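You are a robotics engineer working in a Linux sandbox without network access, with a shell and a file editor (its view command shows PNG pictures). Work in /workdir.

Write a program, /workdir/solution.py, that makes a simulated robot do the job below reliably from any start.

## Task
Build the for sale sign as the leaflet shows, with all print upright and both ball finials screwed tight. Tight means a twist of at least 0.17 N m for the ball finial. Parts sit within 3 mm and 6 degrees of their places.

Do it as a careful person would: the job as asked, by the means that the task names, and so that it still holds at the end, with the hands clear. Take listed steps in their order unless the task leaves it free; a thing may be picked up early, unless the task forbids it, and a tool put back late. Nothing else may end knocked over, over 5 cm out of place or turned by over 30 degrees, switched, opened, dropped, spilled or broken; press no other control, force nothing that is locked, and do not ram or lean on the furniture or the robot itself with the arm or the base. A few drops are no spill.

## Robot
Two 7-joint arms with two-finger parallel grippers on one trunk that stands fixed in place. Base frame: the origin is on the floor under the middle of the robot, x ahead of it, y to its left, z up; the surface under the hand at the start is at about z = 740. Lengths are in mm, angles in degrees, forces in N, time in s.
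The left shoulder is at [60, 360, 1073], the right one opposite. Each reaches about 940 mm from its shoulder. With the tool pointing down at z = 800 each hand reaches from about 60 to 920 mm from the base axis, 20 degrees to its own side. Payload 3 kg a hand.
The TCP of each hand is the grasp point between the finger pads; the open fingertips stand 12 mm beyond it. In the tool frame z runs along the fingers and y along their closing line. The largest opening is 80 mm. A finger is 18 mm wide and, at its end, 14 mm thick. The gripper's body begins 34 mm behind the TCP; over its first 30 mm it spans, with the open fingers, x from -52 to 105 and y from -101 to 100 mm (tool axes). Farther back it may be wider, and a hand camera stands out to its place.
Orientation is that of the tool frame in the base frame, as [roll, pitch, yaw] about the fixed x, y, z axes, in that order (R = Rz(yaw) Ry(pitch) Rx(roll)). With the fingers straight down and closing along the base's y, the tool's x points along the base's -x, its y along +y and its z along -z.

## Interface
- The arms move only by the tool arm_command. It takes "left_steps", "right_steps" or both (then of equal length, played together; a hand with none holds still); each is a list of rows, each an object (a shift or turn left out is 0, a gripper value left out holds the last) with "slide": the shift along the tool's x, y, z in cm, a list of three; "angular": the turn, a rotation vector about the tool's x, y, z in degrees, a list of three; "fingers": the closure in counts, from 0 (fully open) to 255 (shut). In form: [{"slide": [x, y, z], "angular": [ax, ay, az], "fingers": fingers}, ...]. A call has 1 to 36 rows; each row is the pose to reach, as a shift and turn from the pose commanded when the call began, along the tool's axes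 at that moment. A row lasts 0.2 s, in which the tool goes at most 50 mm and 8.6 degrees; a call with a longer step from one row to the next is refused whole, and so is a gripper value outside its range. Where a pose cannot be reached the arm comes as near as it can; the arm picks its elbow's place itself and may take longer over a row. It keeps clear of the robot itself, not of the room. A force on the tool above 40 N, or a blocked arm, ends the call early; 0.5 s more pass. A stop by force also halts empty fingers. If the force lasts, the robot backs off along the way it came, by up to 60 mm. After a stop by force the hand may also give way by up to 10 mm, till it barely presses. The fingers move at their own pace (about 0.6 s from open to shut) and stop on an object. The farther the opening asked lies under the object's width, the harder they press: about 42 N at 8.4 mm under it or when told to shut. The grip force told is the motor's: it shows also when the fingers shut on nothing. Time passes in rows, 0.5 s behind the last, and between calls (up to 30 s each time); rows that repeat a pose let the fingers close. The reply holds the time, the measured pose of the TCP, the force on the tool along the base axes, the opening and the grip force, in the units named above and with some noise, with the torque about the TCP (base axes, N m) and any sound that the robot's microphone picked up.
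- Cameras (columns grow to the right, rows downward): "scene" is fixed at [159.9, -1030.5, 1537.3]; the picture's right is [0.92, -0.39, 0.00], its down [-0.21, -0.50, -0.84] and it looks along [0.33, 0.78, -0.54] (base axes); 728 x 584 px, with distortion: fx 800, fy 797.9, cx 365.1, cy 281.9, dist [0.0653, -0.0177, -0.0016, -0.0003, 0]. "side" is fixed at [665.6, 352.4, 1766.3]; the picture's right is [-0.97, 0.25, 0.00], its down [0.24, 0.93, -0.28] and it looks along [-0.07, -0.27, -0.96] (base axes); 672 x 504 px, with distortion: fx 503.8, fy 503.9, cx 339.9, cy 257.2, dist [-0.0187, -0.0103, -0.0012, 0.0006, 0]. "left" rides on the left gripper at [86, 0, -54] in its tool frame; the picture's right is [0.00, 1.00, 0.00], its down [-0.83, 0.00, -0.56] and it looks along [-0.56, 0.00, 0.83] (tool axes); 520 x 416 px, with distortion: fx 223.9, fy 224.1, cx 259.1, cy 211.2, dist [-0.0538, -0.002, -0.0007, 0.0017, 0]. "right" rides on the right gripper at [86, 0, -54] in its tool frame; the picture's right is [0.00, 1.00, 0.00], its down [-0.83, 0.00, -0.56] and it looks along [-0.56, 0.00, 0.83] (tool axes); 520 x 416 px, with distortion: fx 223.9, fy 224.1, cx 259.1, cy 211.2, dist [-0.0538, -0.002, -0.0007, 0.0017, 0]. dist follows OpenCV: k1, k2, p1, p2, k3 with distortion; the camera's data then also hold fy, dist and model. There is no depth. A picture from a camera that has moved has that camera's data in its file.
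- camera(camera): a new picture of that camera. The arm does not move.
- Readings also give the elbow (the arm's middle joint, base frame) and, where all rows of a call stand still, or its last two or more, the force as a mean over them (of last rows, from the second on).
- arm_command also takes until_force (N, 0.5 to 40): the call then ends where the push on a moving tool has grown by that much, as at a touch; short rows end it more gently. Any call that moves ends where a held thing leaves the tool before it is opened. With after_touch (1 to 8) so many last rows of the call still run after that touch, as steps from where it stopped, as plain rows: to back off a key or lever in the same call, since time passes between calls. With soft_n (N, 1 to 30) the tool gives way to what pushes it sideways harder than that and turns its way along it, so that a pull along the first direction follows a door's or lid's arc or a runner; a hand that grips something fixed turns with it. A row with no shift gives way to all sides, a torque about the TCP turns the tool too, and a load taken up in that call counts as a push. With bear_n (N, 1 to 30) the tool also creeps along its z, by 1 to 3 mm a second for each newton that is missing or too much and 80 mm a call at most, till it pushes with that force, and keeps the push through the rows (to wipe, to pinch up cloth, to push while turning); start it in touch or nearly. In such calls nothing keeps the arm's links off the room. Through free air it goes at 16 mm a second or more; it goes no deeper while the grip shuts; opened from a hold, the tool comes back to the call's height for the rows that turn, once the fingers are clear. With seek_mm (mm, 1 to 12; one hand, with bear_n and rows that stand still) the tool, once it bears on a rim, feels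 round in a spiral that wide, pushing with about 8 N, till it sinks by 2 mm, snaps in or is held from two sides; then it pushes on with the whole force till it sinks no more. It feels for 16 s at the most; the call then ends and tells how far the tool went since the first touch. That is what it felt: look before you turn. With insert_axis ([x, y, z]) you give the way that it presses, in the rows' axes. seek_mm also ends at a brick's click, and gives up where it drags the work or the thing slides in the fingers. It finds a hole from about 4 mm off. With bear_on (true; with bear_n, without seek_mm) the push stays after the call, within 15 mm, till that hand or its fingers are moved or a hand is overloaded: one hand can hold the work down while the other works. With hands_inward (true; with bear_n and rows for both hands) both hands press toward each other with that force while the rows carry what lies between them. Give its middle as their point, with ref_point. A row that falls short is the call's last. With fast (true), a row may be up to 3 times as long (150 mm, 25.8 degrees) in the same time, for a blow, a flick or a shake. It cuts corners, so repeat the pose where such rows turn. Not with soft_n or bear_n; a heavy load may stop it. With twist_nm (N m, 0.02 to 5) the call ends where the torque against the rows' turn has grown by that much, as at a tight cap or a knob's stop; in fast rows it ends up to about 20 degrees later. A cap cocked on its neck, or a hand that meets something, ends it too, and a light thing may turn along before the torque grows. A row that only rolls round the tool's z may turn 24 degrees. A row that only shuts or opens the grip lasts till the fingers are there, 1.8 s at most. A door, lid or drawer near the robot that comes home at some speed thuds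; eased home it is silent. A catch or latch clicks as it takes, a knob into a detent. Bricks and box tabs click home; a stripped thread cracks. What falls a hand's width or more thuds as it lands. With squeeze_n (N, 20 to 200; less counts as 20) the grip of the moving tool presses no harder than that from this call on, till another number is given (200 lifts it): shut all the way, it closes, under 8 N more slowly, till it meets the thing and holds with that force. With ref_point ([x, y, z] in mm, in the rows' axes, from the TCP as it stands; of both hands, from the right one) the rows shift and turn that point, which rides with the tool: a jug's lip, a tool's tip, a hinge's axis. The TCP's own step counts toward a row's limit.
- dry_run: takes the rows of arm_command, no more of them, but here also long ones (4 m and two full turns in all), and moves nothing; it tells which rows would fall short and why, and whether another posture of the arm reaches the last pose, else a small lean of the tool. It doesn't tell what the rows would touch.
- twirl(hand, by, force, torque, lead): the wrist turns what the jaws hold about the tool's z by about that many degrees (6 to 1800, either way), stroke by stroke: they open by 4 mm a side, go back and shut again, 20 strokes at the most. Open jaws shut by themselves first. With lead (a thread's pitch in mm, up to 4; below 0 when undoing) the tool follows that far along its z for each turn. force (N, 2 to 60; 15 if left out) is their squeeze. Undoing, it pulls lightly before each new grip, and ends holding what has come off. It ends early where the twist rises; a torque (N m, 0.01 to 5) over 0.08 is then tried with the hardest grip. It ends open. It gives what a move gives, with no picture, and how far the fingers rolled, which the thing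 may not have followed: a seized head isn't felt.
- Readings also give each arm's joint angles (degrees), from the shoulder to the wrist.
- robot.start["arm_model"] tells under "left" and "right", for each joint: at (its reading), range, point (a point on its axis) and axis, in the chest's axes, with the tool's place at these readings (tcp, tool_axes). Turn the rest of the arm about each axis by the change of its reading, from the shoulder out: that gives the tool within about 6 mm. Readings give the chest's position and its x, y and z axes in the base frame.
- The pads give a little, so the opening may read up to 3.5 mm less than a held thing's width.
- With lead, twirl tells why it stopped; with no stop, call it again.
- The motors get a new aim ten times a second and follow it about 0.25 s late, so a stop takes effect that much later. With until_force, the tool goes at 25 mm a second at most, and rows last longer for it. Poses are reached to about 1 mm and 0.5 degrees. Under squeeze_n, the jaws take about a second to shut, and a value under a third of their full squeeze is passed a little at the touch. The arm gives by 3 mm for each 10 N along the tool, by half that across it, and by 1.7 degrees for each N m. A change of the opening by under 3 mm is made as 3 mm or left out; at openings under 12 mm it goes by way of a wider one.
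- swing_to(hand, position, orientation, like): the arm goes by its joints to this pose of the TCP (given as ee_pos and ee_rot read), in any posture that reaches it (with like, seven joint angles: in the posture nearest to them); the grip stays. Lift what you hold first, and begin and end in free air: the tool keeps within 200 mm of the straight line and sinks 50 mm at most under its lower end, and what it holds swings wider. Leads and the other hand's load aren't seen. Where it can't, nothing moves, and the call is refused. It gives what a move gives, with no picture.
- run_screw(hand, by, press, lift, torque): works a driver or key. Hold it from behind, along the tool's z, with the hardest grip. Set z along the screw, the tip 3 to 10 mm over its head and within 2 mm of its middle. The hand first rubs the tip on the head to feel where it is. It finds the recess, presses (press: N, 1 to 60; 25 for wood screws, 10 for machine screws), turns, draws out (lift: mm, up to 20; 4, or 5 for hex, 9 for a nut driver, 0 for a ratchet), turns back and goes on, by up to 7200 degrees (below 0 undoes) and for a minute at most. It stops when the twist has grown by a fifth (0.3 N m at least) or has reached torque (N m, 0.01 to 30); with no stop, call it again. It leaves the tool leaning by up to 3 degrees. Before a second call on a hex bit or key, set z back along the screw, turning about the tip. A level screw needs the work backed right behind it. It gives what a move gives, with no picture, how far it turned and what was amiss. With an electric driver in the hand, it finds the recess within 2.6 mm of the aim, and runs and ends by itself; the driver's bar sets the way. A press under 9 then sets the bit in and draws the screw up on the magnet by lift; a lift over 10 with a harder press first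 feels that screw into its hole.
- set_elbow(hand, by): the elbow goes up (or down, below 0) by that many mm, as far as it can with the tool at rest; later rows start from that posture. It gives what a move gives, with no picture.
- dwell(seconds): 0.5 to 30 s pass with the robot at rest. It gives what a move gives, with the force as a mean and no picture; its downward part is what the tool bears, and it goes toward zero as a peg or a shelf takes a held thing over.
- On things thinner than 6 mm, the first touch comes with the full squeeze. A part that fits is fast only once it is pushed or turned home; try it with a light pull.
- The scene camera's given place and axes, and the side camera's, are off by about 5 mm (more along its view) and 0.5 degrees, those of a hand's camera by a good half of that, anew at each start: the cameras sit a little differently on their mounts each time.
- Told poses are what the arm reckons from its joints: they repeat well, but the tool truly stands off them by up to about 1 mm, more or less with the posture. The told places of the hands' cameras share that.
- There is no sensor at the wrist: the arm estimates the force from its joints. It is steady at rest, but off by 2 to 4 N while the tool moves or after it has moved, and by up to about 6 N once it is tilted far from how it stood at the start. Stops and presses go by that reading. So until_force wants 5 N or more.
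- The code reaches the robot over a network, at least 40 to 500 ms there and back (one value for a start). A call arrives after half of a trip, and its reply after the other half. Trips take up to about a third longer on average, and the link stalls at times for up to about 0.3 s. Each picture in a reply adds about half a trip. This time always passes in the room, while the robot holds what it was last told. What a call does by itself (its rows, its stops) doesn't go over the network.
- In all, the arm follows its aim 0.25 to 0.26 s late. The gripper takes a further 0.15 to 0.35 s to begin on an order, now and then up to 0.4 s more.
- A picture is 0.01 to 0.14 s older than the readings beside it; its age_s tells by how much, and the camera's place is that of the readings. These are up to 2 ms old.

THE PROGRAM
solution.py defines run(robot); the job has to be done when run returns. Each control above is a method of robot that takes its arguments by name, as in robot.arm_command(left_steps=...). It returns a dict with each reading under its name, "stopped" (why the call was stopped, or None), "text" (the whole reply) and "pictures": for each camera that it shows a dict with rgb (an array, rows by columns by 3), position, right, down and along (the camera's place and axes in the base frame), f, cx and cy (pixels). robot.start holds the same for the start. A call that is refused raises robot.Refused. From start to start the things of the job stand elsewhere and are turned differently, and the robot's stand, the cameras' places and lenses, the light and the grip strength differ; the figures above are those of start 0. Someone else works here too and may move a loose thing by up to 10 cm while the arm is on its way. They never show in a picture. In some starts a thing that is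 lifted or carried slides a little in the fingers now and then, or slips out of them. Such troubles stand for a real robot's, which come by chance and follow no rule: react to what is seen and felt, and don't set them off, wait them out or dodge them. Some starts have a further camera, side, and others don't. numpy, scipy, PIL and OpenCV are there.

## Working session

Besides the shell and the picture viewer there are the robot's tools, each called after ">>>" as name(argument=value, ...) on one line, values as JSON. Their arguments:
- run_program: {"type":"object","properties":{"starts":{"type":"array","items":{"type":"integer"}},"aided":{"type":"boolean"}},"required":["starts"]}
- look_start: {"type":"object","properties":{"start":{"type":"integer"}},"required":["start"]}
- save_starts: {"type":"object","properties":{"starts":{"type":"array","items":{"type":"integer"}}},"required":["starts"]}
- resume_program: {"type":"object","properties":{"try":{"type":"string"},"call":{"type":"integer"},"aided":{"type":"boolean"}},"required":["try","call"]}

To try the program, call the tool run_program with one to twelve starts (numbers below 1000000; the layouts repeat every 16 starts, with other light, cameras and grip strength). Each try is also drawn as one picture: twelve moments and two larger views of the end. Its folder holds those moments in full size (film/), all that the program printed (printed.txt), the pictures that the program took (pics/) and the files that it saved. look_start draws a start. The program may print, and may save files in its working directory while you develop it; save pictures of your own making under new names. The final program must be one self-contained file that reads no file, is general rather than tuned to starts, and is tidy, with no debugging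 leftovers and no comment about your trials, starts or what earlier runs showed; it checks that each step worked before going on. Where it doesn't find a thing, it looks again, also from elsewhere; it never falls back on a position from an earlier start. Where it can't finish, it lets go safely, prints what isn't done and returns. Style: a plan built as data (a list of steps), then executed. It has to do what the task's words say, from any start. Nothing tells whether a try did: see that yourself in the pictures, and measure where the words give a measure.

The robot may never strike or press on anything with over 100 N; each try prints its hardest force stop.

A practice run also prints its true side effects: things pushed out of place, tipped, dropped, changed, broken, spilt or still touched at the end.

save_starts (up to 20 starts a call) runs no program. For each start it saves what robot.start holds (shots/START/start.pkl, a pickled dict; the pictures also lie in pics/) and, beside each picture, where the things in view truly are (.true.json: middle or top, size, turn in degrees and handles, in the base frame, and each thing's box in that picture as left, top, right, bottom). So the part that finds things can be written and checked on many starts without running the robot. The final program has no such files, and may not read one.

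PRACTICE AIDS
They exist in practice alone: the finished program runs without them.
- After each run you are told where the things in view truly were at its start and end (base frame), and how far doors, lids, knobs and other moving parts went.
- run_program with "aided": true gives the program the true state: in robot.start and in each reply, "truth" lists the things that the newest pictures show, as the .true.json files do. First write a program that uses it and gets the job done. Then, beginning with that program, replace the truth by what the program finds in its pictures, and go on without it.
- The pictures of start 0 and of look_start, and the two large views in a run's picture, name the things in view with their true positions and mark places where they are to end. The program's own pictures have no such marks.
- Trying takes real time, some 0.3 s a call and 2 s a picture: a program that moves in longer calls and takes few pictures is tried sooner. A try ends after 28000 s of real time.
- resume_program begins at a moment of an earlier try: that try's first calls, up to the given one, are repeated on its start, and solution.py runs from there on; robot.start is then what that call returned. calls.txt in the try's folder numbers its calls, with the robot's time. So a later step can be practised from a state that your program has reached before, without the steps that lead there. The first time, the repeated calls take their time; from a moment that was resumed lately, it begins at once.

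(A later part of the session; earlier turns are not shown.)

```bash
cd /workdir && cat src/c_parts.py && cat dev/hook.py
```

```text
# ---------------------------------------------------------------- boxes
# A box is a pose whose three axes are scaled to its half sizes.

CORNERS = np.array(list(itertools.product((-1.0, 1.0), repeat=3)))


def box(x, y, z):
    low, high = np.array([x, y, z], float).T
    return pose((low + high) / 2, np.diag((high - low) / 2))


def block(size, x=0.0, y=0.0):
    return pose((x, y, size[2] / 2), np.diag(size) / 2)


def bounds(boxes):
    half = abs(boxes[..., :3, :3]).sum(-1)
    return boxes[..., :3, 3] - half, boxes[..., :3, 3] + half


def clearance(groups, obstacles, enough=10.0):
    """The least gap between each group of boxes and the obstacles, counted up to enough."""
    movers = groups.reshape(-1, 4, 4)
    (low, high), (floor, ceiling) = bounds(movers), bounds(obstacles)
    near = np.ones((len(movers), len(obstacles)), bool)
    for k in range(3):
        near &= (low[:, None, k] < ceiling[:, k] + enough) & (high[:, None, k] > floor[:, k] - enough)
    pairs, least = np.argwhere(near), np.full(len(groups), enough)
    for i, j in (pairs[first:first + 4000].T for first in range(0, len(pairs), 4000)):
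        a, b = movers[i, :3], obstacles[j, :3]
        edges_a, edges_b = a[..., :3].swapaxes(1, 2), b[..., :3].swapaxes(1, 2)
        crossed = np.cross(edges_a[:, :, None], edges_b[:, None] + 1e-4).reshape(-1, 9, 3)
        axes = unit(np.concatenate([edges_a, edges_b, crossed], 1))
        spans = abs(axes @ np.concatenate([a[..., :3], b[..., :3], b[..., 3:] - a[..., 3:]], 2))
        np.minimum.at(least, i // groups.shape[1], (spans[..., 6] - spans[..., :6].sum(-1)).max(1))
    return least


def crossings(eye, ways, boxes):
    """After how much of each way a ray from the eye is in each of the boxes; inf if it misses it."""
    into = inv(boxes)
    start = np.einsum("bij,...j->...bi", into[:, :3, :3], eye) + into[:, :3, 3]
    way = np.einsum("bij,...j->...bi", into[:, :3, :3], ways) + 1e-9
    one, other = (-1 - start) / way, (1 - start) / way
    enters = np.minimum(one, other).max(-1).clip(0)
    return np.where(enters < np.maximum(one, other).min(-1), enters, np.inf)


def hidden(eye, points, boxes):
    """Which points lie in or behind any of the boxes."""
    return (crossings(eye, points - eye, boxes) < 1).any(-1)


def distances(points, boxes):
    """From each point to each box."""
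    half = np.linalg.norm(boxes[:, :3, :3], axis=1)
    local = np.einsum("...ki,kij->...kj", points[..., None, :] - boxes[:, :3, 3], boxes[:, :3, :3] / half[:, None])
    return np.linalg.norm(np.maximum(abs(local) - half, 0), axis=-1)


NO_BOXES = np.zeros((0, 4, 4))
TABLE_TOP = box((200, 1400), (-1500, 1500), (TABLE - 300, TABLE))

# The gripper's body, its camera and the last link in the tool frame, with a margin.
HAND = np.array([
    box((-23, 23), (-104, 104), (-56, -32)),
    box((-33, 33), (-107, 107), (-126, -56)),
    box((-54, -20), (-20, 20), (-87, -42)),
    pose((93.5, 0, -65), turn("y", -34)) @ box((-15, 15), (-15, 15), (-15, 15)),
    pose((56, 0, -83), turn("y", -20)) @ box((-32, 32), (-7, 7), (-7, 7)),
    box((-26, 26), (-94, 94), (-155, -126)),
    box((-47, 47), (-26, 26), (-185, -107)),
    box((-36, 36), (-47, 47), (-185, -107)),
])
LENS = np.array([86.0, 0.0, -54.0])
FINGER = np.array([box((-9, 9), (0, 14), (-5, 12)), box((-10, 10), (0, 21), (-13, -5)), box((-11, 11), (0, 27), (-34, -13))])

# The wrist and the forearm of the right arm as balls: x, y, z and radius.
WRIST_BALLS = np.array([(0, -20, 0, 52), (0, 20, 0, 52), (-44, 0, -5, 56), (-88, 0, 15, 50), (-88, 0, -45, 52)], float)
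FOREARM_BALLS = np.array([(0, 55, 0, 54), (0, 85, 0, 50), (0, 78, -45, 46), (0, 72, -90, 42), (0, 68, -135, 42),
                          (0, 45, -180, 52), (0, 15, -220, 62), (0, 0, -270, 62), (0, 0, -330, 62)], float)


def hand_boxes(opening):
    """The hand with its fingers at one opening or at each of an array of openings."""
    shift = np.multiply.outer(opening, (0, 0.5, 0))
    finger = pose(shift)[..., None, :, :] @ FINGER
    body = np.broadcast_to(HAND, np.shape(opening) + HAND.shape)
    return np.concatenate([finger, flat(0, 0, 0, 180) @ finger, body], -3)


def link_balls(chain, joints):
    """The forearm and the wrist in each of an array of postures: the balls' middles and their radii."""
    _, fore, wrist, _ = chain.frames(joints)
    middles = [(balls[:, :3] * (1, chain.sign[0], 1)) @ link[:, :3, :3].swapaxes(1, 2) + link[:, None, :3, 3]
               for link, balls in ((fore, FOREARM_BALLS), (wrist, WRIST_BALLS))]
    return np.concatenate(middles, 1), np.r_[FOREARM_BALLS[:, 3], WRIST_BALLS[:, 3]]


def link_boxes(chain, joints):
    """The forearm and the wrist in one posture, as a box round each ball."""
    middles, radii = link_balls(chain, joints[None])
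    return pose(middles[0], 0.85 * radii[:, None, None] * np.eye(3))


def link_clearance(chain, joints, obstacles, enough=30.0):
    middles, radii = link_balls(chain, joints)
    tall = obstacles[bounds(obstacles)[1][:, 2] > (middles[..., 2] - radii).min(initial=np.inf) - enough]
    return (distances(middles, tall) - radii[:, None]).min((1, 2), initial=enough)


# ---------------------------------------------------------------- the things

def ring(diameter, z, x=0.0, y=0.0, corners=16):
    angle = (np.arange(corners) + 0.5) * 2 * np.pi / corners
    return np.c_[x + diameter / 2 * np.cos(angle), y + diameter / 2 * np.sin(angle), np.full(corners, z)]


def frame(length, width, z, x=0.0, y=0.0):
    return np.array([(x + i * length / 2, y + j * width / 2, z) for i, j in ((-1, -1), (1, -1), (1, 1), (-1, 1))])


def ball(diameter, z):
    return np.vstack([ring(diameter * np.cos(a), z + diameter / 2 * np.sin(a)) for a in np.radians(np.arange(-80, 81, 20))])


def lathe(*rings):
    """A round solid through rings, each given by its diameter and height."""
    return np.vstack([ring(diameter, z) for diameter, z in rings])


# Ink: a band on both x faces, on both y faces or on the top (z), by which a part's way up can be told.
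# It is `length` long across the face, reaches from `low` to `high` on it, and is lighter by `shade`.
Ink = namedtuple("Ink", "face length low high shade")


class Kind:
    """A kind of thing, upright with its origin in the middle of its foot.

    turns: in how many turns about its z it is the same. solids: its convex pieces as corner points.
    marks: the rims of its holes. neck: how far up it is gripped. stands: whether it stands safely on the bare table.
    shiny: whether it mirrors other colours. extra: the boxes of what juts out of it. tip: how its point below the foot looks.
    """

    def __init__(self, size, colour, turns=2, solids=None, marks=(), ink=(), extra=(), tip=None, neck=None, stands=True,
                 shiny=False):
        self.size, self.colour, self.marks, self.ink = np.array(size, float), colour, marks, ink
        self.round = turns > 4
        self.turns = pose(rot=turn("z", np.arange(turns) * 360 / turns))
        self.boxes = np.array([block(size), *extra])
        self.solids = solids or [carry(self.boxes[0], CORNERS)]
        self.neck, self.stands, self.shiny, self.tip = neck or size[2], stands, shiny, tip
        self.centre = pose(self.boxes[0, :3, 3])

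    def resting(self, rot, x=0.0, y=0.0, z=TABLE):
        """The pose in which it lies on a surface at height z, turned by rot, with its middle over x, y."""
        low, high = bounds(pose(rot=rot) @ self.boxes[0])
        return pose((x - (low[0] + high[0]) / 2, y - (low[1] + high[1]) / 2, z - low[2]), rot)


RODS = (-88, 88)
TILE_SLOTS = {"green tile": -128, "teal tile": -78, "orange tile": -28}
KINDS = {
    "base": Kind((320, 130, 24), "black", turns=1,
                 marks=[frame(42.6, 6.6, 24, x, -40) for x in TILE_SLOTS.values()]
                 + [frame(25.2, 25.2, 24, x, 40) for x in RODS]
                 + [frame(100.4, 24.9, 24, 58, -40), ring(11.6, 24, 138, -40, 8)]),
    "rod": Kind((8, 8, 158), "grey", turns=24, solids=[lathe((8, 0), (8, 158))]),
    "rack": Kind((185, 220, 20), "wood"),
    "stand": Kind((170, 70, 28), "wood"),
    "leaflet": Kind((420, 2, 297), "white", extra=[box((-210, 210), (-145, -1), (0, 297))]),
    "post": Kind((24, 24, 133), "white", ink=[Ink("x", 5, 0, 133, -0.3)]),
    "strip": Kind((160, 4, 32), "yellow", ink=[Ink("y", 114, 15, 26, -0.3)], stands=False),
    "panel": Kind((160, 4, 92), "navy", ink=[Ink("y", 94, 18, 42, 0.5), Ink("y", 28, 48, 74, 0.5)], stands=False),
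    "rail": Kind((212, 26, 14), "white", ink=[Ink("z", 101, -2.5, 2.5, -0.5)],
                 marks=[frame(101, 5, 14)] + [ring(9.2, 14, x, 0, 8) for x in RODS]),
    "finial": Kind((24, 24, 39), "gold", turns=24, solids=[lathe((24, 0), (24, 16)), ball(23, 27.5)], neck=22),
    "plate": Kind((100, 4, 38), "red", ink=[Ink("y", 86, 17, 28, 0.3)], stands=False),
    **{name: Kind((42, 6, 46), name.split()[0], ink=[Ink("y", 32, 14, 22, 0.25), Ink("y", 26, 27, 39, 0.25)], stands=False)
       for name in TILE_SLOTS},
    "holder": Kind((99, 24, 34), "grey", ink=[Ink("z", 93, -9, 9, -0.3)], marks=[frame(93, 18, 34)], shiny=True),
    "pack": Kind((89, 15, 51), "white", ink=[Ink("y", 89, 44, 49, -0.8)]),
    "pen": Kind((11, 11, 89), "navy", turns=24, solids=[lathe((10.5, 0), (11, 19), (9, 86.5), (6, 88.5))], stands=False,
                extra=[box((-5, 5), (-5, 5), (-31, 0))],
                tip=Kind((8, 8, 31), "grey", turns=24, solids=[lathe((8, 0), (2, -31))], shiny=True)),
}

LEAFLET_LEAN = 29.0

# Where things are kept: the holder and the height of their foot in it; and the places that each holder has.
KEPT = {"post": ("stand", 10), "pen": ("stand", 37),
        **{name: ("rack", 6) for name in ("strip", "panel", "plate", *TILE_SLOTS)}}
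PLACES = {"stand": [(-60, 0), (0, 0), (60, 0)],
          "rack": [(0, -30), (0, 30)] + [(x, y) for x in (-60, 0, 60) for y in (-90, 90)]}


class Thing:
    """One thing on the table. Its pose is None while it is not known where it is."""

    def __init__(self, name, at=None, fitted=False):
        self.name, self.kind, self.pose = name, KINDS[name], at
        self.holder = None          # the rack or stand that it is kept in
        self.fitted = fitted        # whether it belongs to the sign by now
        self.steps = ()             # the steps of the plan that are done with it

    def boxes(self):
        return self.pose @ self.kind.boxes

    def middle(self):
        return self.boxes()[0, :3, 3]


def shift_along(things, holder, at):
    """Gives the base, the rack or the stand a new pose, together with all that it holds."""
    motion = at @ inv(holder.pose)
    for thing in things:
        if thing.pose is not None and (thing is holder or thing.holder is holder or thing.fitted and holder.fitted):
            thing.pose = motion @ thing.pose


# ---------------------------------------------------------------- the plan

# Fit: a part goes down into its seat (in the frame of the sign's base), the last `depth` mm of the way guided.
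# Where the hand cannot follow it all the way, it may slide the last `slide` mm by itself.
# With `feel`, the hand feels round for the hole; other parts would turn in the fingers if it did.
Fit = namedtuple("Fit", "part seat depth slide feel", defaults=[0, False])
# Screw: the part that the step before has set on is turned down to its seat till it is tight.
Screw = namedtuple("Screw", "part seat")

PLAN = [
    Fit("post", (88, 40, 16), 158, feel=True),
    Fit("post", (-88, 40, 16), 158, feel=True),
    Fit("strip", (0, 40, 24), 125, slide=60),
    Fit("panel", (0, 40, 56), 93, slide=24),
    Fit("rail", (0, 40, 149), 25),
    Fit("finial", (88, 40, 170.5), 3.5, feel=True),
    Screw("finial", (88, 40, 163)),
    Fit("finial", (-88, 40, 170.5), 3.5, feel=True),
    Screw("finial", (-88, 40, 163)),
    Fit("plate", (0, 40, 155), 8),
    Fit("orange tile", (TILE_SLOTS["orange tile"], -40, 12), 12, slide=7),
    Fit("teal tile", (TILE_SLOTS["teal tile"], -40, 12), 12, slide=7),
    Fit("green tile", (TILE_SLOTS["green tile"], -40, 12), 12, slide=7),
    Fit("holder", (58, -40, 16), 8),
    Fit("pack", (58, -40, 21.5), 28.5),
    Fit("pen", (138, -40, 35), 20, feel=True),
]


def pending(things):
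    """The steps of the plan that are not done yet."""
    return [step for step in PLAN if not any(step in thing.steps for thing in things)]



# ================= dev hook
import pickle as _pk, time as _tm
np.set_printoptions(suppress=True,linewidth=220,precision=1)
_LOG=open('log.txt','w')
def log(*a): print(*a,file=_LOG,flush=True)
NAMES={'sign base':'base','phone strip':'strip','for sale panel':'panel','open house plate':'plate','green feature tile':'green tile','teal feature tile':'teal tile','orange feature tile':'orange tile','grooved post':'post','top rail':'rail','card holder':'holder','business card pack':'pack','desk pen':'pen','ball finial':'finial','slotted panel holder':'rack','post holder':'stand'}
_SAID={}
def compare(b,arm,blinds):
    s=b.robot;out=[]
    s.pic.update(ver=2,belief=[(t.name,t.pose,t.fitted,t is b.held) for t in b.scene.things],mounts=dict(b.scene.mounts),grip=b.hold and b.hold.grip,blinds=blinds,tone=b.tones[arm.side],tools={k:a.at for k,a in b.arms.items()},steps=[t.steps and PLAN.index(t.steps[0]) for t in b.scene.things]);_pk.dump(s.pic,s.f);s.f.flush()
    for t in s.truth or []:
        mine=[m for m in b.scene.named(NAMES.get(t['name'])) if m.pose is not None]
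        if not mine: continue
        c=np.array(t['centre']);m=min(mine,key=lambda m:np.linalg.norm(m.middle()-c));d=c-m.middle()+15.5*m.pose[:3,2]*(m.name=='pen')
        if m.name=='base': d[2]=0
        dt=t['tilt']-np.degrees(np.arccos(m.pose[2,2].clip(-1,1)))
        dy=0 if m.kind.round else (t['yaw']-yaw_of(m.pose)+90)%180-90
        if m is b.held: out.append(f'HELD {m.name} tool{d@arm.at[:3,:3]} dz {d[2]:.1f} dtilt {dt:.0f} dyaw {dy:.1f}')
        elif np.linalg.norm(np.r_[d,dt/2,dy/2]-_SAID.get(id(m),0))>2.3:
            _SAID[id(m)]=np.r_[d,dt/2,dy/2];out.append(f'TRUE {m.name} {d} dtilt {dt:.0f} dyaw {dy:.0f}')
    log(f'  #{s.n} camera {arm.side}',*out)
class Spy:
    def __init__(s,robot): s.r=robot;s.start=robot.start;s.Refused=robot.Refused;s.n=0;s.last=robot.start;s.f=open('pics.pkl','wb')
    def __getattr__(s,name):
        def call(**kw):
            try: r=getattr(s.r,name)(**kw)
            except s.Refused as e: log('  REFUSED',name,str(e)[:300]);raise
            s.n+=1
            if name=='camera':
                c=dict(r['pictures'][kw['camera']]);c.update(side=kw['camera'],n=s.n,truth=r.get('truth'),last={k:v for k,v in s.last.items() if k.startswith(('left_','right_','time'))})
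                s.truth=r.get('truth');s.pic=c;return r
            if name=='dry_run': return r
            s.last=r
            skip=('left_','right_','chest','time','left joints','right joints','stops so far','truth')
            txt=' | '.join(l[:200] for l in r['text'].split('\n') if l and not l.startswith(skip)).replace("the force on the tool changed by as much as was asked; the commanded pose now lies on the row's line, as far along as the tool got",'TOUCH')
            for side in [kw['hand']] if 'hand' in kw else [k[:-6] for k in kw if k.endswith('_steps')] or ['left','right']:
                opt={k:v for k,v in kw.items() if k not in('hand','position','orientation','like','insert_axis') and not k.endswith('_steps')}
                st=kw.get(side+'_steps',[])
                if st and 'fingers' in st[-1]: opt['f']=round(80-st[-1]['fingers']/255*80)
                log(f'  #{s.n} {r["time"]:.0f}s {name[:5]} {side[0]} n{len(st)}',r[side+'_ee_pos'],'F',r[side+'_wrist_force'],'o',r[side+'_opening'],f'g{r[side+"_gripper_force"]:.0f}'*(r[side+'_gripper_force']>3),opt or '',txt)
            return r
        return call
```

```bash
cd /workdir && cat src/h_builder.py | head -330
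```

```text
# ---------------------------------------------------------------- getting about and looking

PARK = (330, 600, TRANSIT)
ASIDE = (470, 360, TRANSIT)
# Poses for looking over the table, for the left arm: x, y, z, yaw and lean.
SURVEY = [(440, 420, 1110, 0, 0), (660, 430, 1110, 0, 0), (660, 170, 1110, 0, 0), (440, 100, 1110, 0, 0),
          (720, 110, 1100, 180, -25), (770, 380, 1100, 180, -25)]
SECOND_SURVEY = [(480, 300, 1080, 0, -30), (540, 20, 1080, 0, -30), (620, 60, 1080, 180, -10), (830, 240, 1090, 180, -35),
                 (620, 440, 1080, 180, -10)]


def points_of(kind, at):
    return carry(at @ kind.boxes[0], np.vstack([CORNERS, CORNERS / 2]))


class Crew:
    """The two arms, with what they hold and what they know. Takes them about and has them look."""

    def __init__(self, robot):
        self.robot, self.arms = robot, {side: Arm(robot, side) for side in ("left", "right")}
        self.scene = Scene({side: inv(arm.at) @ told_pose(robot.start["pictures"][side]) for side, arm in self.arms.items()})
        self.planner = Planner({side: arm.chain for side, arm in self.arms.items()}, self.scene.things)
        self.tones = {}                 # how the table last looked to each camera
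        self.lost = {}                  # the parts that have to be looked for, and where each was last
        self.held = self.hold = None    # the part in a hand, and the Choice with which it is held

    def holding(self):
        """The arm that holds a part; the part's pose is brought up to date."""
        if self.held:
            arm = self.arms[self.hold.side]
            self.held.pose = arm.at @ inv(self.hold.grip)
            return arm

    def lose(self, part):
        self.lost[part], part.pose, part.fitted, part.steps = part.pose, None, False, ()
        if part is self.held:
            self.held = self.hold = None

    def widest(self, part, tool, openings):
        """The first of these openings at which the fingers touch nothing."""
        gaps = clearance(tool @ hand_boxes(np.minimum(openings, 80))[:, :6], self.planner.obstacles(part)[1:])
        return min(80, next((opening for opening, gap in zip(openings, gaps) if gap > 2), openings[-1]))

    def let_go(self):
        arm, part, width = self.holding(), self.held, self.hold.width
        self.held = self.hold = None
        arm.grip(self.widest(part, arm.at, width + np.array([14, 9, FINGER_ROOM])))
        arm.lift(50, until_force=20)

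    # ---- getting about

    def rise(self, arm):
        """Takes a hand straight up out of the work."""
        if arm.aim[2, 3] > TRANSIT - 25:
            return
        other, way = self.arms[other_side(arm.side)], pose(np.linspace(0, TRANSIT - arm.at[2, 3], 6)[:, None, None] * UP) @ arm.boxes()
        if other.at[2, 3] > arm.at[2, 3] and not other.width and clearance(way, other.boxes(), 30.0).min() < 25:
            self.park(other)
        load = self.held.boxes() if arm is self.holding() else NO_BOXES
        height = max(self.planner.sky() - bounds(np.concatenate([arm.hand(), load]))[0][:, 2].min(), 0)
        hover = moved(arm.aim, height * UP)
        if len(load):
            snug = clearance(load[None], self.planner.obstacles(self.held)[1:])[0] < 0
            if not arm.lift(height if snug else min(height, 25), until_force=15):
                part = self.held
                self.let_go()
                self.lose(part)
                raise Trouble(f"the {part.name} is caught")
        arm.follow(line(arm.aim, hover) + line(hover, self.planner.perches(arm.side, hover[None])[0]))

    def park(self, arm):
        """Takes an arm to its own side, with a part no farther than the table goes; tells whether it got there."""
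        home = pose(arm.own(*(ASIDE if arm.width else PARK)), pointing(arm.own(0, 45, 0)[1]))
        if apart(arm.at, home)[0] < 20:
            return True
        self.rise(arm)
        return arm.swing(home) or arm.draw_back() and arm.swing(home)

    def use(self, side):
        """One arm, with the other out of its way."""
        arm, other = self.arms[side], self.arms[other_side(side)]
        if not (self.park(other) or self.park(arm) and self.park(other)):
            raise Hitch("the arms are in each other's way")
        return arm

    def travel(self, arm, reach):
        self.rise(arm)
        if not (arm.swing(reach.perch, reach.joints) or self.park(arm) and arm.swing(reach.perch, reach.joints)):
            self.planner.shunned.append(reach.tool)
            raise Hitch(f"the {arm.side} arm cannot swing to its place")

    # ---- looking

    def look(self, arm):
        self.holding()
        picture = self.robot.camera(camera=arm.side)["pictures"][arm.side]
        blinds = np.concatenate([arm.hand()[:6], [arm.at @ PALM], self.arms[other_side(arm.side)].boxes()])
        view = View(picture, arm.side, arm.at, self.scene.mounts, blinds, self.scene.boxes(), self.tones.get(arm.side))
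        self.tones[arm.side] = view.table_tone
        compare(self, arm, blinds)  #DEV
        return view

    def free_sides(self):
        return [side for side in ("right", "left") if not self.held or side != self.hold.side]

    def tour(self, stations):
        """Views from high over the table."""
        views = []
        for side in self.free_sides():
            arm = self.use(side)
            self.rise(arm)
            arm.grip(80)
            views += [self.look(arm) for x, y, z, yaw, lean in stations if arm.swing(pose(arm.own(x, y, z), pointing(yaw, lean)))]
        return views

    def visit(self, arm, lookout):
        """Takes an open hand to a lookout; tells whether it got there."""
        self.rise(arm)
        if arm.opening < 75:
            arm.grip(80)
        return arm.swing(lookout.perch, lookout.joints) and arm.follow(line(arm.aim, lookout.hover) + line(lookout.hover, lookout.tool, 25))

    def circle(self, points, distance, *seen, sides=None):
        """Views of some points from above and from several sides. The things `seen` are those looked at."""
        blinds = self.scene.boxes(*seen)
        plans = [(side, list(itertools.islice(self.planner.lookouts(side, points, distance, 55, blinds), 3)))
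                 for side in sides or self.free_sides()]
        views = []
        for side, lookouts in sorted(plans, key=lambda plan: sum(lookout.cost - 40 for lookout in plan[1])):
            if len(views) < 3:
                views += [self.look(self.arms[side]) for lookout in lookouts if self.visit(self.use(side), lookout)]
        return views

    def close_views(self, part, at):
        return self.circle(points_of(part.kind, at), 170 + part.kind.size.max() / 3, part)

    def survey(self):
        """Finds all things, and how the cameras sit on the hands."""
        scene = self.scene
        for stations in (SURVEY, SURVEY + SECOND_SURVEY, SURVEY + SECOND_SURVEY):
            for thing in scene.things:
                thing.pose = None
            views, missing = self.tour(stations), ["base"]
            if "base" not in scene.survey(views, "base", "leaflet"):
                for side in self.arms:
                    views += self.circle(points_of(scene.base.kind, scene.base.pose), 380, scene.base, sides=[side])
                missing = scene.survey(views, "rack", "stand", *LOOSE) if scene.calibrate(views) else missing
            log('SURVEY missing',missing,{k:(m[:3,3].round(1),rotvec(m[:3,:3]).round(2).tolist()) for k,m in scene.mounts.items()})  #DEV
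            if not missing:
                self.planner.clutter = clutter_in(views, scene.boxes())
                scene.note_backdrops(views)
                return
        raise Lost("not found: " + ", ".join(missing))

    def measure(self, part, rough):
        """Takes a close look at a part that is about at a pose; tells whether it is there."""
        scene, views = self.scene, self.close_views(part, rough)
        for step in pending(scene.things):
            seat = scene.base.pose @ pose(step.seat)
            if isinstance(step, Fit) and step.part == part.name and misfit(part.kind, rough, seat)[0] < 25:
                if scene.seated(part, [view for view in views if scene.anchor(view, seat @ part.kind.boxes)], seat):
                    part.pose, part.fitted, part.steps = seat, True, (step,)
                    return True
        last = self.lost.get(part, rough)
        part.pose = scene.identify(part, views, rough, last) if views else None
        if part.pose is None:
            return False
        if part.holder and not np.less(misfit(part.kind, part.pose, last), (8, 10)).all():
            part.holder = None
        return True

    def take_stock(self):
        """Looks over the table anew, and hunts for the parts that are not where they were."""
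        scene, views = self.scene, []
        for stations in (SURVEY, SECOND_SURVEY, SURVEY):
            views = views[-12:] + self.tour(stations)
            missing = [holder for holder in scene.named("base", "rack", "stand")
                       if not scene.follow(holder, views) and len(scene.group(holder)) > 1]
            for part in scene.parts():
                if part is not self.held and not scene.shows(part, views) and not scene.shows(part, self.close_views(part, part.pose)):
                    self.lose(part)
            for part, last in list(self.lost.items()):
                if any(self.measure(part, rough) for rough in scene.traces(part, views, last)):
                    del self.lost[part]
            missing += self.lost
            if not missing:
                return
        raise Lost("not found: " + ", ".join(thing.name for thing in missing))

    def watch(self, later, dip):
        """Has the free hand watch the held part, which is going to move to a pose. Returns the arms that see it."""
        arm, part = self.holding(), self.held
        observer = self.arms[other_side(arm.side)]
        there = later @ self.hold.grip
        postures = arm.chain.solve(there[None], arm.joints[None])[0][0], arm.joints
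        busy = np.concatenate([link_boxes(arm.chain, joints) for joints in postures]
                              + [between(there, moved(arm.at, 60 * UP), share) @ hand_boxes(60) for share in (0, 0.3, 0.6, 1)])
        points = points_of(part.kind, part.pose @ pose((0, 0, -8), np.diag((1, 1, min(1, 70 / part.kind.size[2])))))
        blinds = np.concatenate([self.scene.boxes(part, *self.scene.named("rod")), arm.boxes()])
        for distance in 150 + part.kind.size.max() / 2.5, 330:
            lookouts = self.planner.lookouts(observer.side, points, distance, dip + distance // 300 * 15, blinds, busy, arm.at[:3, 1])
            for lookout in itertools.islice(lookouts, 4):
                log('   lookout',round(lookout.cost,1),carry(inv(arm.at),carry(lookout.tool,LENS)))  #DEV
                if self.visit(observer, lookout):
                    return [observer, arm]
        self.park(observer)
        return [arm]

    def gauge(self, watchers, at_sign=False):
        """Measures how the held part sits between the fingers."""
        arm, part, before = self.holding(), self.held, self.hold.grip
        views = [self.look(watcher) for watcher in watchers]
        if at_sign and not self.scene.align(views, part.boxes()):
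            self.planner.shunned += [watcher.at for watcher in watchers]
            raise Trouble("the sign is not where it was")
        match = self.scene.in_hand(part, views, arm.at, self.hold.width)
        if match.score() < SEEN:
            self.planner.shunned += [watcher.at for watcher in watchers]
            raise Trouble(f"the {part.name} is not seen between the fingers")
        d = inv(arm.at) @ match.pose @ self.hold.grip  #DEV
        log('   gauge',d[:3,3],rotvec(d[:3,:3]),'s',round(match.score(),2),round(match.agreement,2),round(match.support,2))  #DEV
        part.pose, self.hold = match.pose, self.hold._replace(grip=inv(match.pose) @ arm.at)
        if max(apart(before, self.hold.grip)) > 7:
            raise Hitch(f"the {part.name} has slid between the fingers")

    def confirm(self, part, place, views):
        """Makes sure that a part sits at a place of the sign; if the views leave a doubt, by a close look."""
        scene = self.scene
        part.pose = scene.base.pose @ place
        if scene.seated(part, views, part.pose):
            return True
        views = [view for view in self.close_views(part, part.pose) if scene.anchor(view, part.boxes())]
        return scene.seated(part, views, part.pose)


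# ---------------------------------------------------------------- doing the work

SNUG, TIGHT = 0.12, 0.18    # N m
MOST_TROUBLES = 8       # in one step of the plan
MOST_MOVES = 24
# Where to try for a hole, off the place at which it is seen: along the part, across it, and its two ends across in opposite ways.
NUDGES = [(0, 0, 0), (0, 0, 0), (0, 0.7, 0), (0, -0.7, 0), (0.7, 0, 0), (-0.7, 0, 0), (0, 0, 0.65), (0, 0, -0.65),
          (0.6, 0.7, 0), (-0.6, -0.7, 0), (0.6, -0.7, 0), (-0.6, 0.7, 0), (0, 1.3, 0), (0, -1.3, 0), (1.4, 0, 0), (-1.4, 0, 0)]


def nudges(kind):
    return [flat(x, y, 0, 0 if kind.round else min(np.degrees(2 * ends / kind.size[0]), 2)) for x, y, ends in NUDGES]


class Builder(Crew):
    """Carries out the plan, looking before and after each move of a part."""

    def __init__(self, robot):
        super().__init__(robot)
        self.site = None        # where the base still has to go
        self.awkward = []       # parts that are to be set within easy reach as soon as that can be done

    # ---- picking and placing

    def take(self, part, choice):
        """Picks a part up."""
        arm, reach = self.use(choice.side), choice.reach
        log('TAKE',part.name,choice.side,round(choice.cost),'w',choice.width,choice.grip[:3,3],'z',choice.grip[:3,2],'tilt',round(np.degrees(np.arccos(-reach.tool[2,2].clip(-1,1)))))  #DEV
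        self.travel(arm, reach)
        self.planner.shunned.append(reach.tool)
        way = unit(UP - reach.tool[2, 1] * reach.tool[:3, 1])
        above = moved(reach.tool, 60 * way)
        arm.grip(self.widest(part, above, [80, 60, 40, choice.width + 8]))
        views = [self.look(arm)]
        arm.go(max(reach.hover, moved(above, 20 * UP), key=lambda at: at[2, 3]))
        arm.ease_to(above)
        shift = self.scene.sighted(part, views + [self.look(arm)], reach.tool)
        if shift is None:
            self.lose(part)
            raise Trouble(f"the {part.name} is not where it was")
        tool = shift @ reach.tool
        arm.grip(self.widest(part, tool, choice.width + np.array([24, 16, 10, FINGER_ROOM])))
        arm.ease_to(moved(tool, 20 * way))
        skimming = np.ptp(carry(inv(tool) @ part.boxes()[0], CORNERS)[:, 2]) < 9
        arm.go(moved(tool, -3 * skimming * way), 3, until_force=6 if skimming else 8)
        grasped = (arm.at - tool)[:3, 3] @ way < 2.5
        if grasped:
            arm.grip(0)
            grasped = arm.pinches(choice.width)
        if not grasped:
            arm.grip(self.widest(part, tool, choice.width + np.array([16, 10, FINGER_ROOM])))
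            arm.go(moved(arm.aim, 40 * way), until_force=20)
            self.lose(part)
            raise Trouble(f"the fingers have missed the {part.name}")
        self.planner.shunned.pop()
        arm.width, part.holder = choice.width, None
        self.held, self.hold = part, choice._replace(cost=0.0, grip=choice.grip @ pose((inv(tool) @ arm.at)[:3, 3] * (1, 0, 1)))
        self.rise(arm)

    def present(self, reach, height):
        """Brings the held part to a height over its place, with the other hand watching. Returns the arms that see it."""
        arm = self.use(self.hold.side)
        self.travel(arm, reach)
        over = moved(reach.part, height * UP) @ self.hold.grip
        high, later = max(moved(reach.hover, 25 * UP), over, key=lambda at: at[2, 3]), reach.tool @ inv(self.hold.grip)
        arm.go(high)
        if not arm.go(over, until_force=10):
            arm.lift(25)
        watchers = self.watch(later, 30)
        if watchers == [arm]:
            arm.go(moved(high, 30 * UP), until_force=10)
            watchers = self.watch(later, 20)
        return watchers

    def set_down(self, reach):
        """Sets the held part on the table."""
        part, arm = self.held, self.holding()
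        self.gauge(self.present(reach, 25))
        arm.ease_to(moved(reach.part, 10 * UP) @ self.hold.grip)
        arm.lift(-16, 2, until_force=5)
        self.let_go()
        if not self.measure(part, reach.part):
            part.pose = reach.part
            self.lose(part)
            raise Trouble(f"the {part.name} has not stayed where it was set down")

    def hand_over(self, reach, choice):
        """Gives the held part to the other hand."""
        part, giver, taker = self.held, self.use(self.hold.side), self.arms[choice.side]
        self.travel(giver, reach)
        self.gauge(self.watch(reach.part, 15))
        tool = part.pose @ choice.grip
        if room_between(self.hold, [choice])[0] < 0.5 or apart(tool, choice.reach.tool)[1] > 15:
```

```bash
cd /workdir && cat src/h_builder.py | tail -n +331
```

```text
            return
        back = tool @ pose((0, 0, -STAND_OFF))
        self.travel(taker, choice.reach._replace(perch=back, tool=reach.tool))
        self.planner.shunned.append(reach.tool)
        taker.grip(min(choice.width + 14, 80))
        taker.go(tool @ pose((0, 0, -70)), 20)
        grasped = taker.go(tool, until_force=8)
        if grasped:
            taker.grip(0)
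        if not (grasped and taker.pinches(choice.width)):
            taker.grip(min(choice.width + 14, 80))
            taker.go(back, 15)
            raise Trouble(f"the {taker.side} hand has missed the {part.name}")
        self.planner.shunned.pop()
        width, self.hold, taker.width = self.hold.width, choice._replace(cost=0.0), choice.width
        giver.grip(min(width + 14, 80))
        giver.go(giver.aim @ pose((0, 0, -60)), until_force=14)
        giver.go(giver.aim @ pose((0, 0, 60 - STAND_OFF)), 20)
        taker.follow([taker.aim])

    def above(self, place, height):
        """The tool's pose at which the held part is at some height over a place of the sign."""
        return moved(self.scene.base.pose @ place, height * UP) @ self.hold.grip

    def headroom(self, place, step):
        """How far above its place the hand has to let go of the held part."""
        site = Site((self.scene.base.pose @ place)[None], np.zeros(1), step.slide)
        for _, reach in self.planner.with_grips(self.held, [self.hold], site, -1.5):
            return (reach.tool - self.above(place, 0))[2, 3]
        raise Hitch(f"the hand cannot take the {step.part} to its seat")

    def enter(self, place, step, watchers):
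        """Gets the foot of the held part into the mouth of its seat; tells whether that worked."""
        arm, part = self.holding(), self.held

        def inside():
            foot = carry(inv(self.scene.base.pose @ place) @ part.pose, frame(*part.kind.size[:2], 0))
            log('   poke',nudge[:2,3],round(yaw_of(nudge),1),'foot',foot.mean(0)-(0,0,step.depth),round(foot[:,2].max()-step.depth,1))  #DEV
            return foot[:, 2].max() < step.depth - 1.6
        for nudge in nudges(part.kind):
            self.headroom(place, step)
            arm.land(self.above(place @ nudge, step.depth + 2.5))
            arm.lift(-7.5, 1.2, until_force=5)
            self.holding()
            if step.feel and not inside():
                arm.seek()
            self.gauge(watchers, True)
            if inside():
                return True
            arm.lift(7, 4)
        return False

    def sink(self, place, step):
        """Lowers the held part from the mouth as far as the hand can follow; tells whether that worked."""
        arm, height = self.holding(), self.headroom(place, step)
        end = self.above(place, height)[2, 3]
        for nudge in nudges(self.held.kind)[1:9]:
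            if arm.at[2, 3] < end + 12 or arm.lift(end + 8 - arm.at[2, 3], until_force=7):
                arm.lift(end - arm.at[2, 3] - 3 * (height < 0.1), 2, until_force=6)
            left = arm.at[2, 3] - end
            log('   sink','left',round(left,1),'height',round(height,1))  #DEV
            if left < 2.2:
                return True
            if step.feel:
                arm.seek()
            else:
                arm.go(self.above(place @ nudge, height + left + 1.5), 1.5, until_force=10)
        return False

    def insert(self, reach, step):
        """Puts the held part into its seat and lets go of it."""
        part, arm, place = self.held, self.holding(), inv(self.scene.base.pose) @ reach.part
        watchers = self.present(reach, step.depth + 14)
        self.gauge(watchers, True)
        self.headroom(place, step)
        arm.ease_to(self.above(place, step.depth + 7))
        self.gauge(watchers, True)
        if not (self.enter(place, step, watchers) and self.sink(place, step)):
            self.planner.shunned.append(reach.tool)
            raise Trouble(f"the {part.name} does not go in")
        self.let_go()
        part.pose = self.scene.base.pose @ place
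        views = [self.look(watcher) for watcher in watchers]
        self.scene.align(views, part.boxes())
        self.park(watchers[0])
        if not self.confirm(part, place, views):
            self.lose(part)
            raise Trouble(f"the {part.name} does not sit in its seat")
        part.fitted, part.steps = True, (step,)

    def fetch(self, part, choice, end):
        """Slides a lying round part nearer."""
        arm, reach = self.use(choice.side), choice.reach
        log('FETCH',part.name)  #DEV
        self.travel(arm, reach)
        arm.go(reach.hover, opening=50)
        arm.ease_to(moved(reach.tool, 20 * UP))
        if arm.go(reach.tool, 3, until_force=8):
            arm.grip(0)
            arm.go(end, 6, until_force=10)
            arm.grip(50)
        arm.lift(30, 10)
        rough = moved(part.pose, (end - reach.tool)[:3, 3])
        if not self.measure(part, rough):
            part.pose = rough
            self.lose(part)
            raise Trouble(f"the {part.name} has rolled away")

    # ---- making room

    def clear(self, part):
        """Brings an awkward part nearer or to the open table, if it can be got at now; tells whether it did."""
        planner = self.planner
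        at, keep_free = (planner.base.pose, NO_BOXES) if self.site is None else (self.site, planner.sweep(self.site))
        bearable = AWKWARD if self.site is None and planner.spare("post") else 3 * AWKWARD
        starts = [start for start in planner.choices(part, [site_of(part)]) if start.reach.cost < bearable]
        ways = list(planner.relays(part, starts, *planner.outlook(part, at), keep_free, 2 * REGRIP_COST)) if starts else []
        if ways:
            start, move = min(ways, key=lambda way: way[0].cost + way[1].cost)
            self.take(part, start)
            self.set_down(move.reach)
            self.awkward.remove(part)
            return True
        pull = planner.fetch(part)
        if pull and pull[0].cost < 30:
            self.fetch(part, *pull)
            return True
        return False

    def haul(self):
        """Slides the base to its site by the two rods."""
        base, arms, hauls = self.scene.base, list(self.arms.values()), self.planner.hauls(self.site)
        if not hauls:
            self.site = None
            return
        log('HAUL')  #DEV
        for arm in arms:
            self.park(arm)
        for arm in arms:
            self.travel(arm, hauls[arm.side])
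        grips = [inv(base.pose) @ hauls[arm.side].tool for arm in arms]
        if not self.scene.align([self.look(arm) for arm in arms], base.boxes()):
            raise Trouble("the base is not where it was")
        start, shares = base.pose, np.linspace(0, 1, 37)[1:]
        together(arms, [[between(arm.aim, hauls[arm.side].hover, share) for share in shares[3::4]] for arm in arms], 40)
        if together(arms, [[between(arm.aim, start @ grip, share) for share in shares[2::3]] for arm, grip in zip(arms, grips)]):
            for arm in arms:
                arm.grip(0)
        if all(arm.pinches(8) for arm in arms):
            together(arms, [[between(start, self.site, share) @ grip for share in shares] for grip in grips])
            at = between(*(arm.at @ inv(grip) for arm, grip in zip(arms, grips)), 0.5)
            shift_along(self.scene.things, base, flat(*at[:2, 3], TABLE, yaw_of(at)))
        for arm in arms:
            arm.grip(40)
        together(arms, [[moved(arm.aim, 150 * share * UP) for share in shares[3::4]] for arm in arms])
        if not self.scene.follow(base, self.circle(points_of(base.kind, base.pose), 380, *self.planner.sign())):
            raise Trouble("the base is not where it was slid")
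        if np.less(apart(base.pose, self.site), (10, 4)).all():
            self.site = None

    def review(self):
        """Notes which loose parts lie in the base's way or will be hemmed in."""
        planner = self.planner
        self.awkward = planner.hemmed_in(planner.base.pose if self.site is None else self.site)
        if self.site is not None:
            self.awkward += [part for part in planner.loose() if part not in self.awkward
                             and clearance(part.boxes()[None], planner.sweep(self.site), 20.0)[0] < 15]
        log('AWKWARD',[p.name for p in self.awkward])  #DEV

    def make_room(self, step):
        """Does one thing that makes room for the steps to come, if any is due; tells whether it did."""
        if self.held:
            if self.held.name == step.part and self.site is None:
                return False
            self.put_away()
            return True
        self.awkward = [part for part in self.awkward if not part.fitted and (part.name != step.part or self.site is not None)]
        if any(self.clear(part) for part in list(self.awkward)):
            return True
        if self.site is not None:
            self.haul()
            return True
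        return False

    def put_away(self):
        move = self.planner.put_away(self.held, self.hold)
        if not move:
            raise Lost(f"there is no place for the {self.held.name}")
        self.set_down(move.reach)

    # ---- the steps of the plan

    def fit(self, step):
        """Takes a part one stage nearer to its seat."""
        planner, seat = self.planner, self.planner.seat(step)
        if not self.held:
            routes = [(part, choice) for part in planner.spare(step.part) if (choice := planner.route(part, seat))]
            if routes:
                return self.take(*min(routes, key=lambda route: route[1].cost))
            for part in planner.spare(step.part):
                if pull := planner.fetch(part):
                    return self.fetch(part, *pull)
            self.lose(planner.spare(step.part)[0])
            raise Trouble(f"no arm has a way to bring the {step.part}")
        self.holding()
        move = planner.onward(self.held, self.hold, seat)
        log('MOVE',move and (move.goal,round(move.cost),round(np.degrees(np.arccos(-move.reach.tool[2,2].clip(-1,1)))),move.taker and (move.taker.grip[:3,3],move.taker.grip[:3,2],move.taker.width)))  #DEV
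        if not move:
            self.put_away()
        elif move.goal == "seat":
            self.insert(move.reach, step)
        elif move.goal == "hand":
            self.hand_over(move.reach, move.taker)
        else:
            self.set_down(move.reach)

    def screw(self, step):
        """Turns a finial down its rod till it is tight."""
        part = next(thing for thing in self.scene.things if PLAN[PLAN.index(step) - 1] in thing.steps)
        side, reach = self.planner.upright_reach(part, part.pose, 14)
        arm, set_on = self.use(side), part.pose
        self.travel(arm, reach)
        arm.go(reach.hover, opening=45)
        arm.ease_to(reach.tool)
        snug = any(arm.twirl(1800, SNUG) for _ in range(6) if arm.at[2, 3] > reach.tool[2, 3] - 14)
        log('   screwed',snug,(arm.at-reach.tool)[:3,3])  #DEV
        if snug:
            if not any(arm.twirl(120, TIGHT) for _ in range(3)):
                print(f"The fingers slip on the {part.name} before its twist is felt to reach {TIGHT} N m.")
            for _ in range(2):
                arm.wring(pose(arm.at[:3, 3], reach.tool[:3, :3]))
        arm.grip(45)
        arm.lift(45, 10)
        if not (snug and self.confirm(part, pose(step.seat), [])):
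            part.pose = set_on
            raise Trouble(f"the {part.name} does not go down its rod")
        part.steps += (step,)

    def inspect(self):
        """Looks the finished sign over; a part that has not stayed in its seat is to be fitted anew."""
        base = self.scene.base
        views = self.circle(carry(base.pose, frame(300, 100, 60)), 330, *self.planner.sign())
        views = [view for view in views if self.scene.anchor(view, base.boxes())]
        for part in self.scene.parts():
            if not self.confirm(part, inv(base.pose) @ part.pose, views):
                self.lose(part)
        if self.lost:
            raise Trouble("a part has not stayed in its seat")

    def advance(self, step):
        if step is None:
            self.inspect()
        elif isinstance(step, Screw):
            self.screw(step)
        elif not self.make_room(step):
            self.fit(step)

    def recover(self):
        """Gets the hands out of the work after a surprise, and learns anew how things stand."""
        for _ in range(3):
            try:
                arm = self.holding()
                if arm and not arm.width:
                    self.lose(self.held)
                for arm in sorted(self.arms.values(), key=lambda arm: bool(arm.width)):
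                    self.park(arm)
                self.take_stock()
                return self.review()
            except Trouble as trouble:
                log('TROUBLE again',trouble)  #DEV
        raise Lost("the table cannot be looked over")

    def build(self):
        """Works through the plan, and last of all looks the sign over."""
        self.survey()
        site = Siting(self.planner).best()
        self.site = None if site is self.scene.base.pose else site
        log('SITE',(site-self.scene.base.pose)[:2,3],wrapped(yaw_of(site)-yaw_of(self.scene.base.pose)))  #DEV
        self.review()
        moves, troubles, reason = Counter(), Counter(), "a step makes no headway"
        while True:
            step = next(iter(pending(self.scene.things)), None)
            moves[step] += 1
            try:
                self.advance(step)
                if step is None:
                    return
            except Hitch as hitch:
                log('HITCH',hitch)  #DEV
                reason = hitch
            except Trouble as trouble:
                log('TROUBLE',trouble)  #DEV
                reason = trouble
                troubles[step] += 1
                self.recover()
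            if troubles[step] > MOST_TROUBLES or moves[step] > MOST_MOVES:
                raise Lost(str(reason))

    def finish(self):
        """Lays down what is still held and takes the hands away."""
        for _ in range(4):
            with contextlib.suppress(Trouble, Lost):
                if self.held and self.holding().width:
                    self.put_away()
        for arm in self.arms.values():
            with contextlib.suppress(Trouble):
                self.park(arm)


def run(robot):
    robot = Spy(robot)  #DEV
    builder = Builder(robot)
    robot.builder = builder  #DEV
    try:
        builder.build()
    except (Trouble, Lost) as reason:
        left = [f"{type(step).__name__.lower()} {step.part}" for step in pending(builder.scene.things)]
        print(f"Stopped: {reason}. Not done: {', '.join(left) or 'the last check'}.")
    builder.finish()
```

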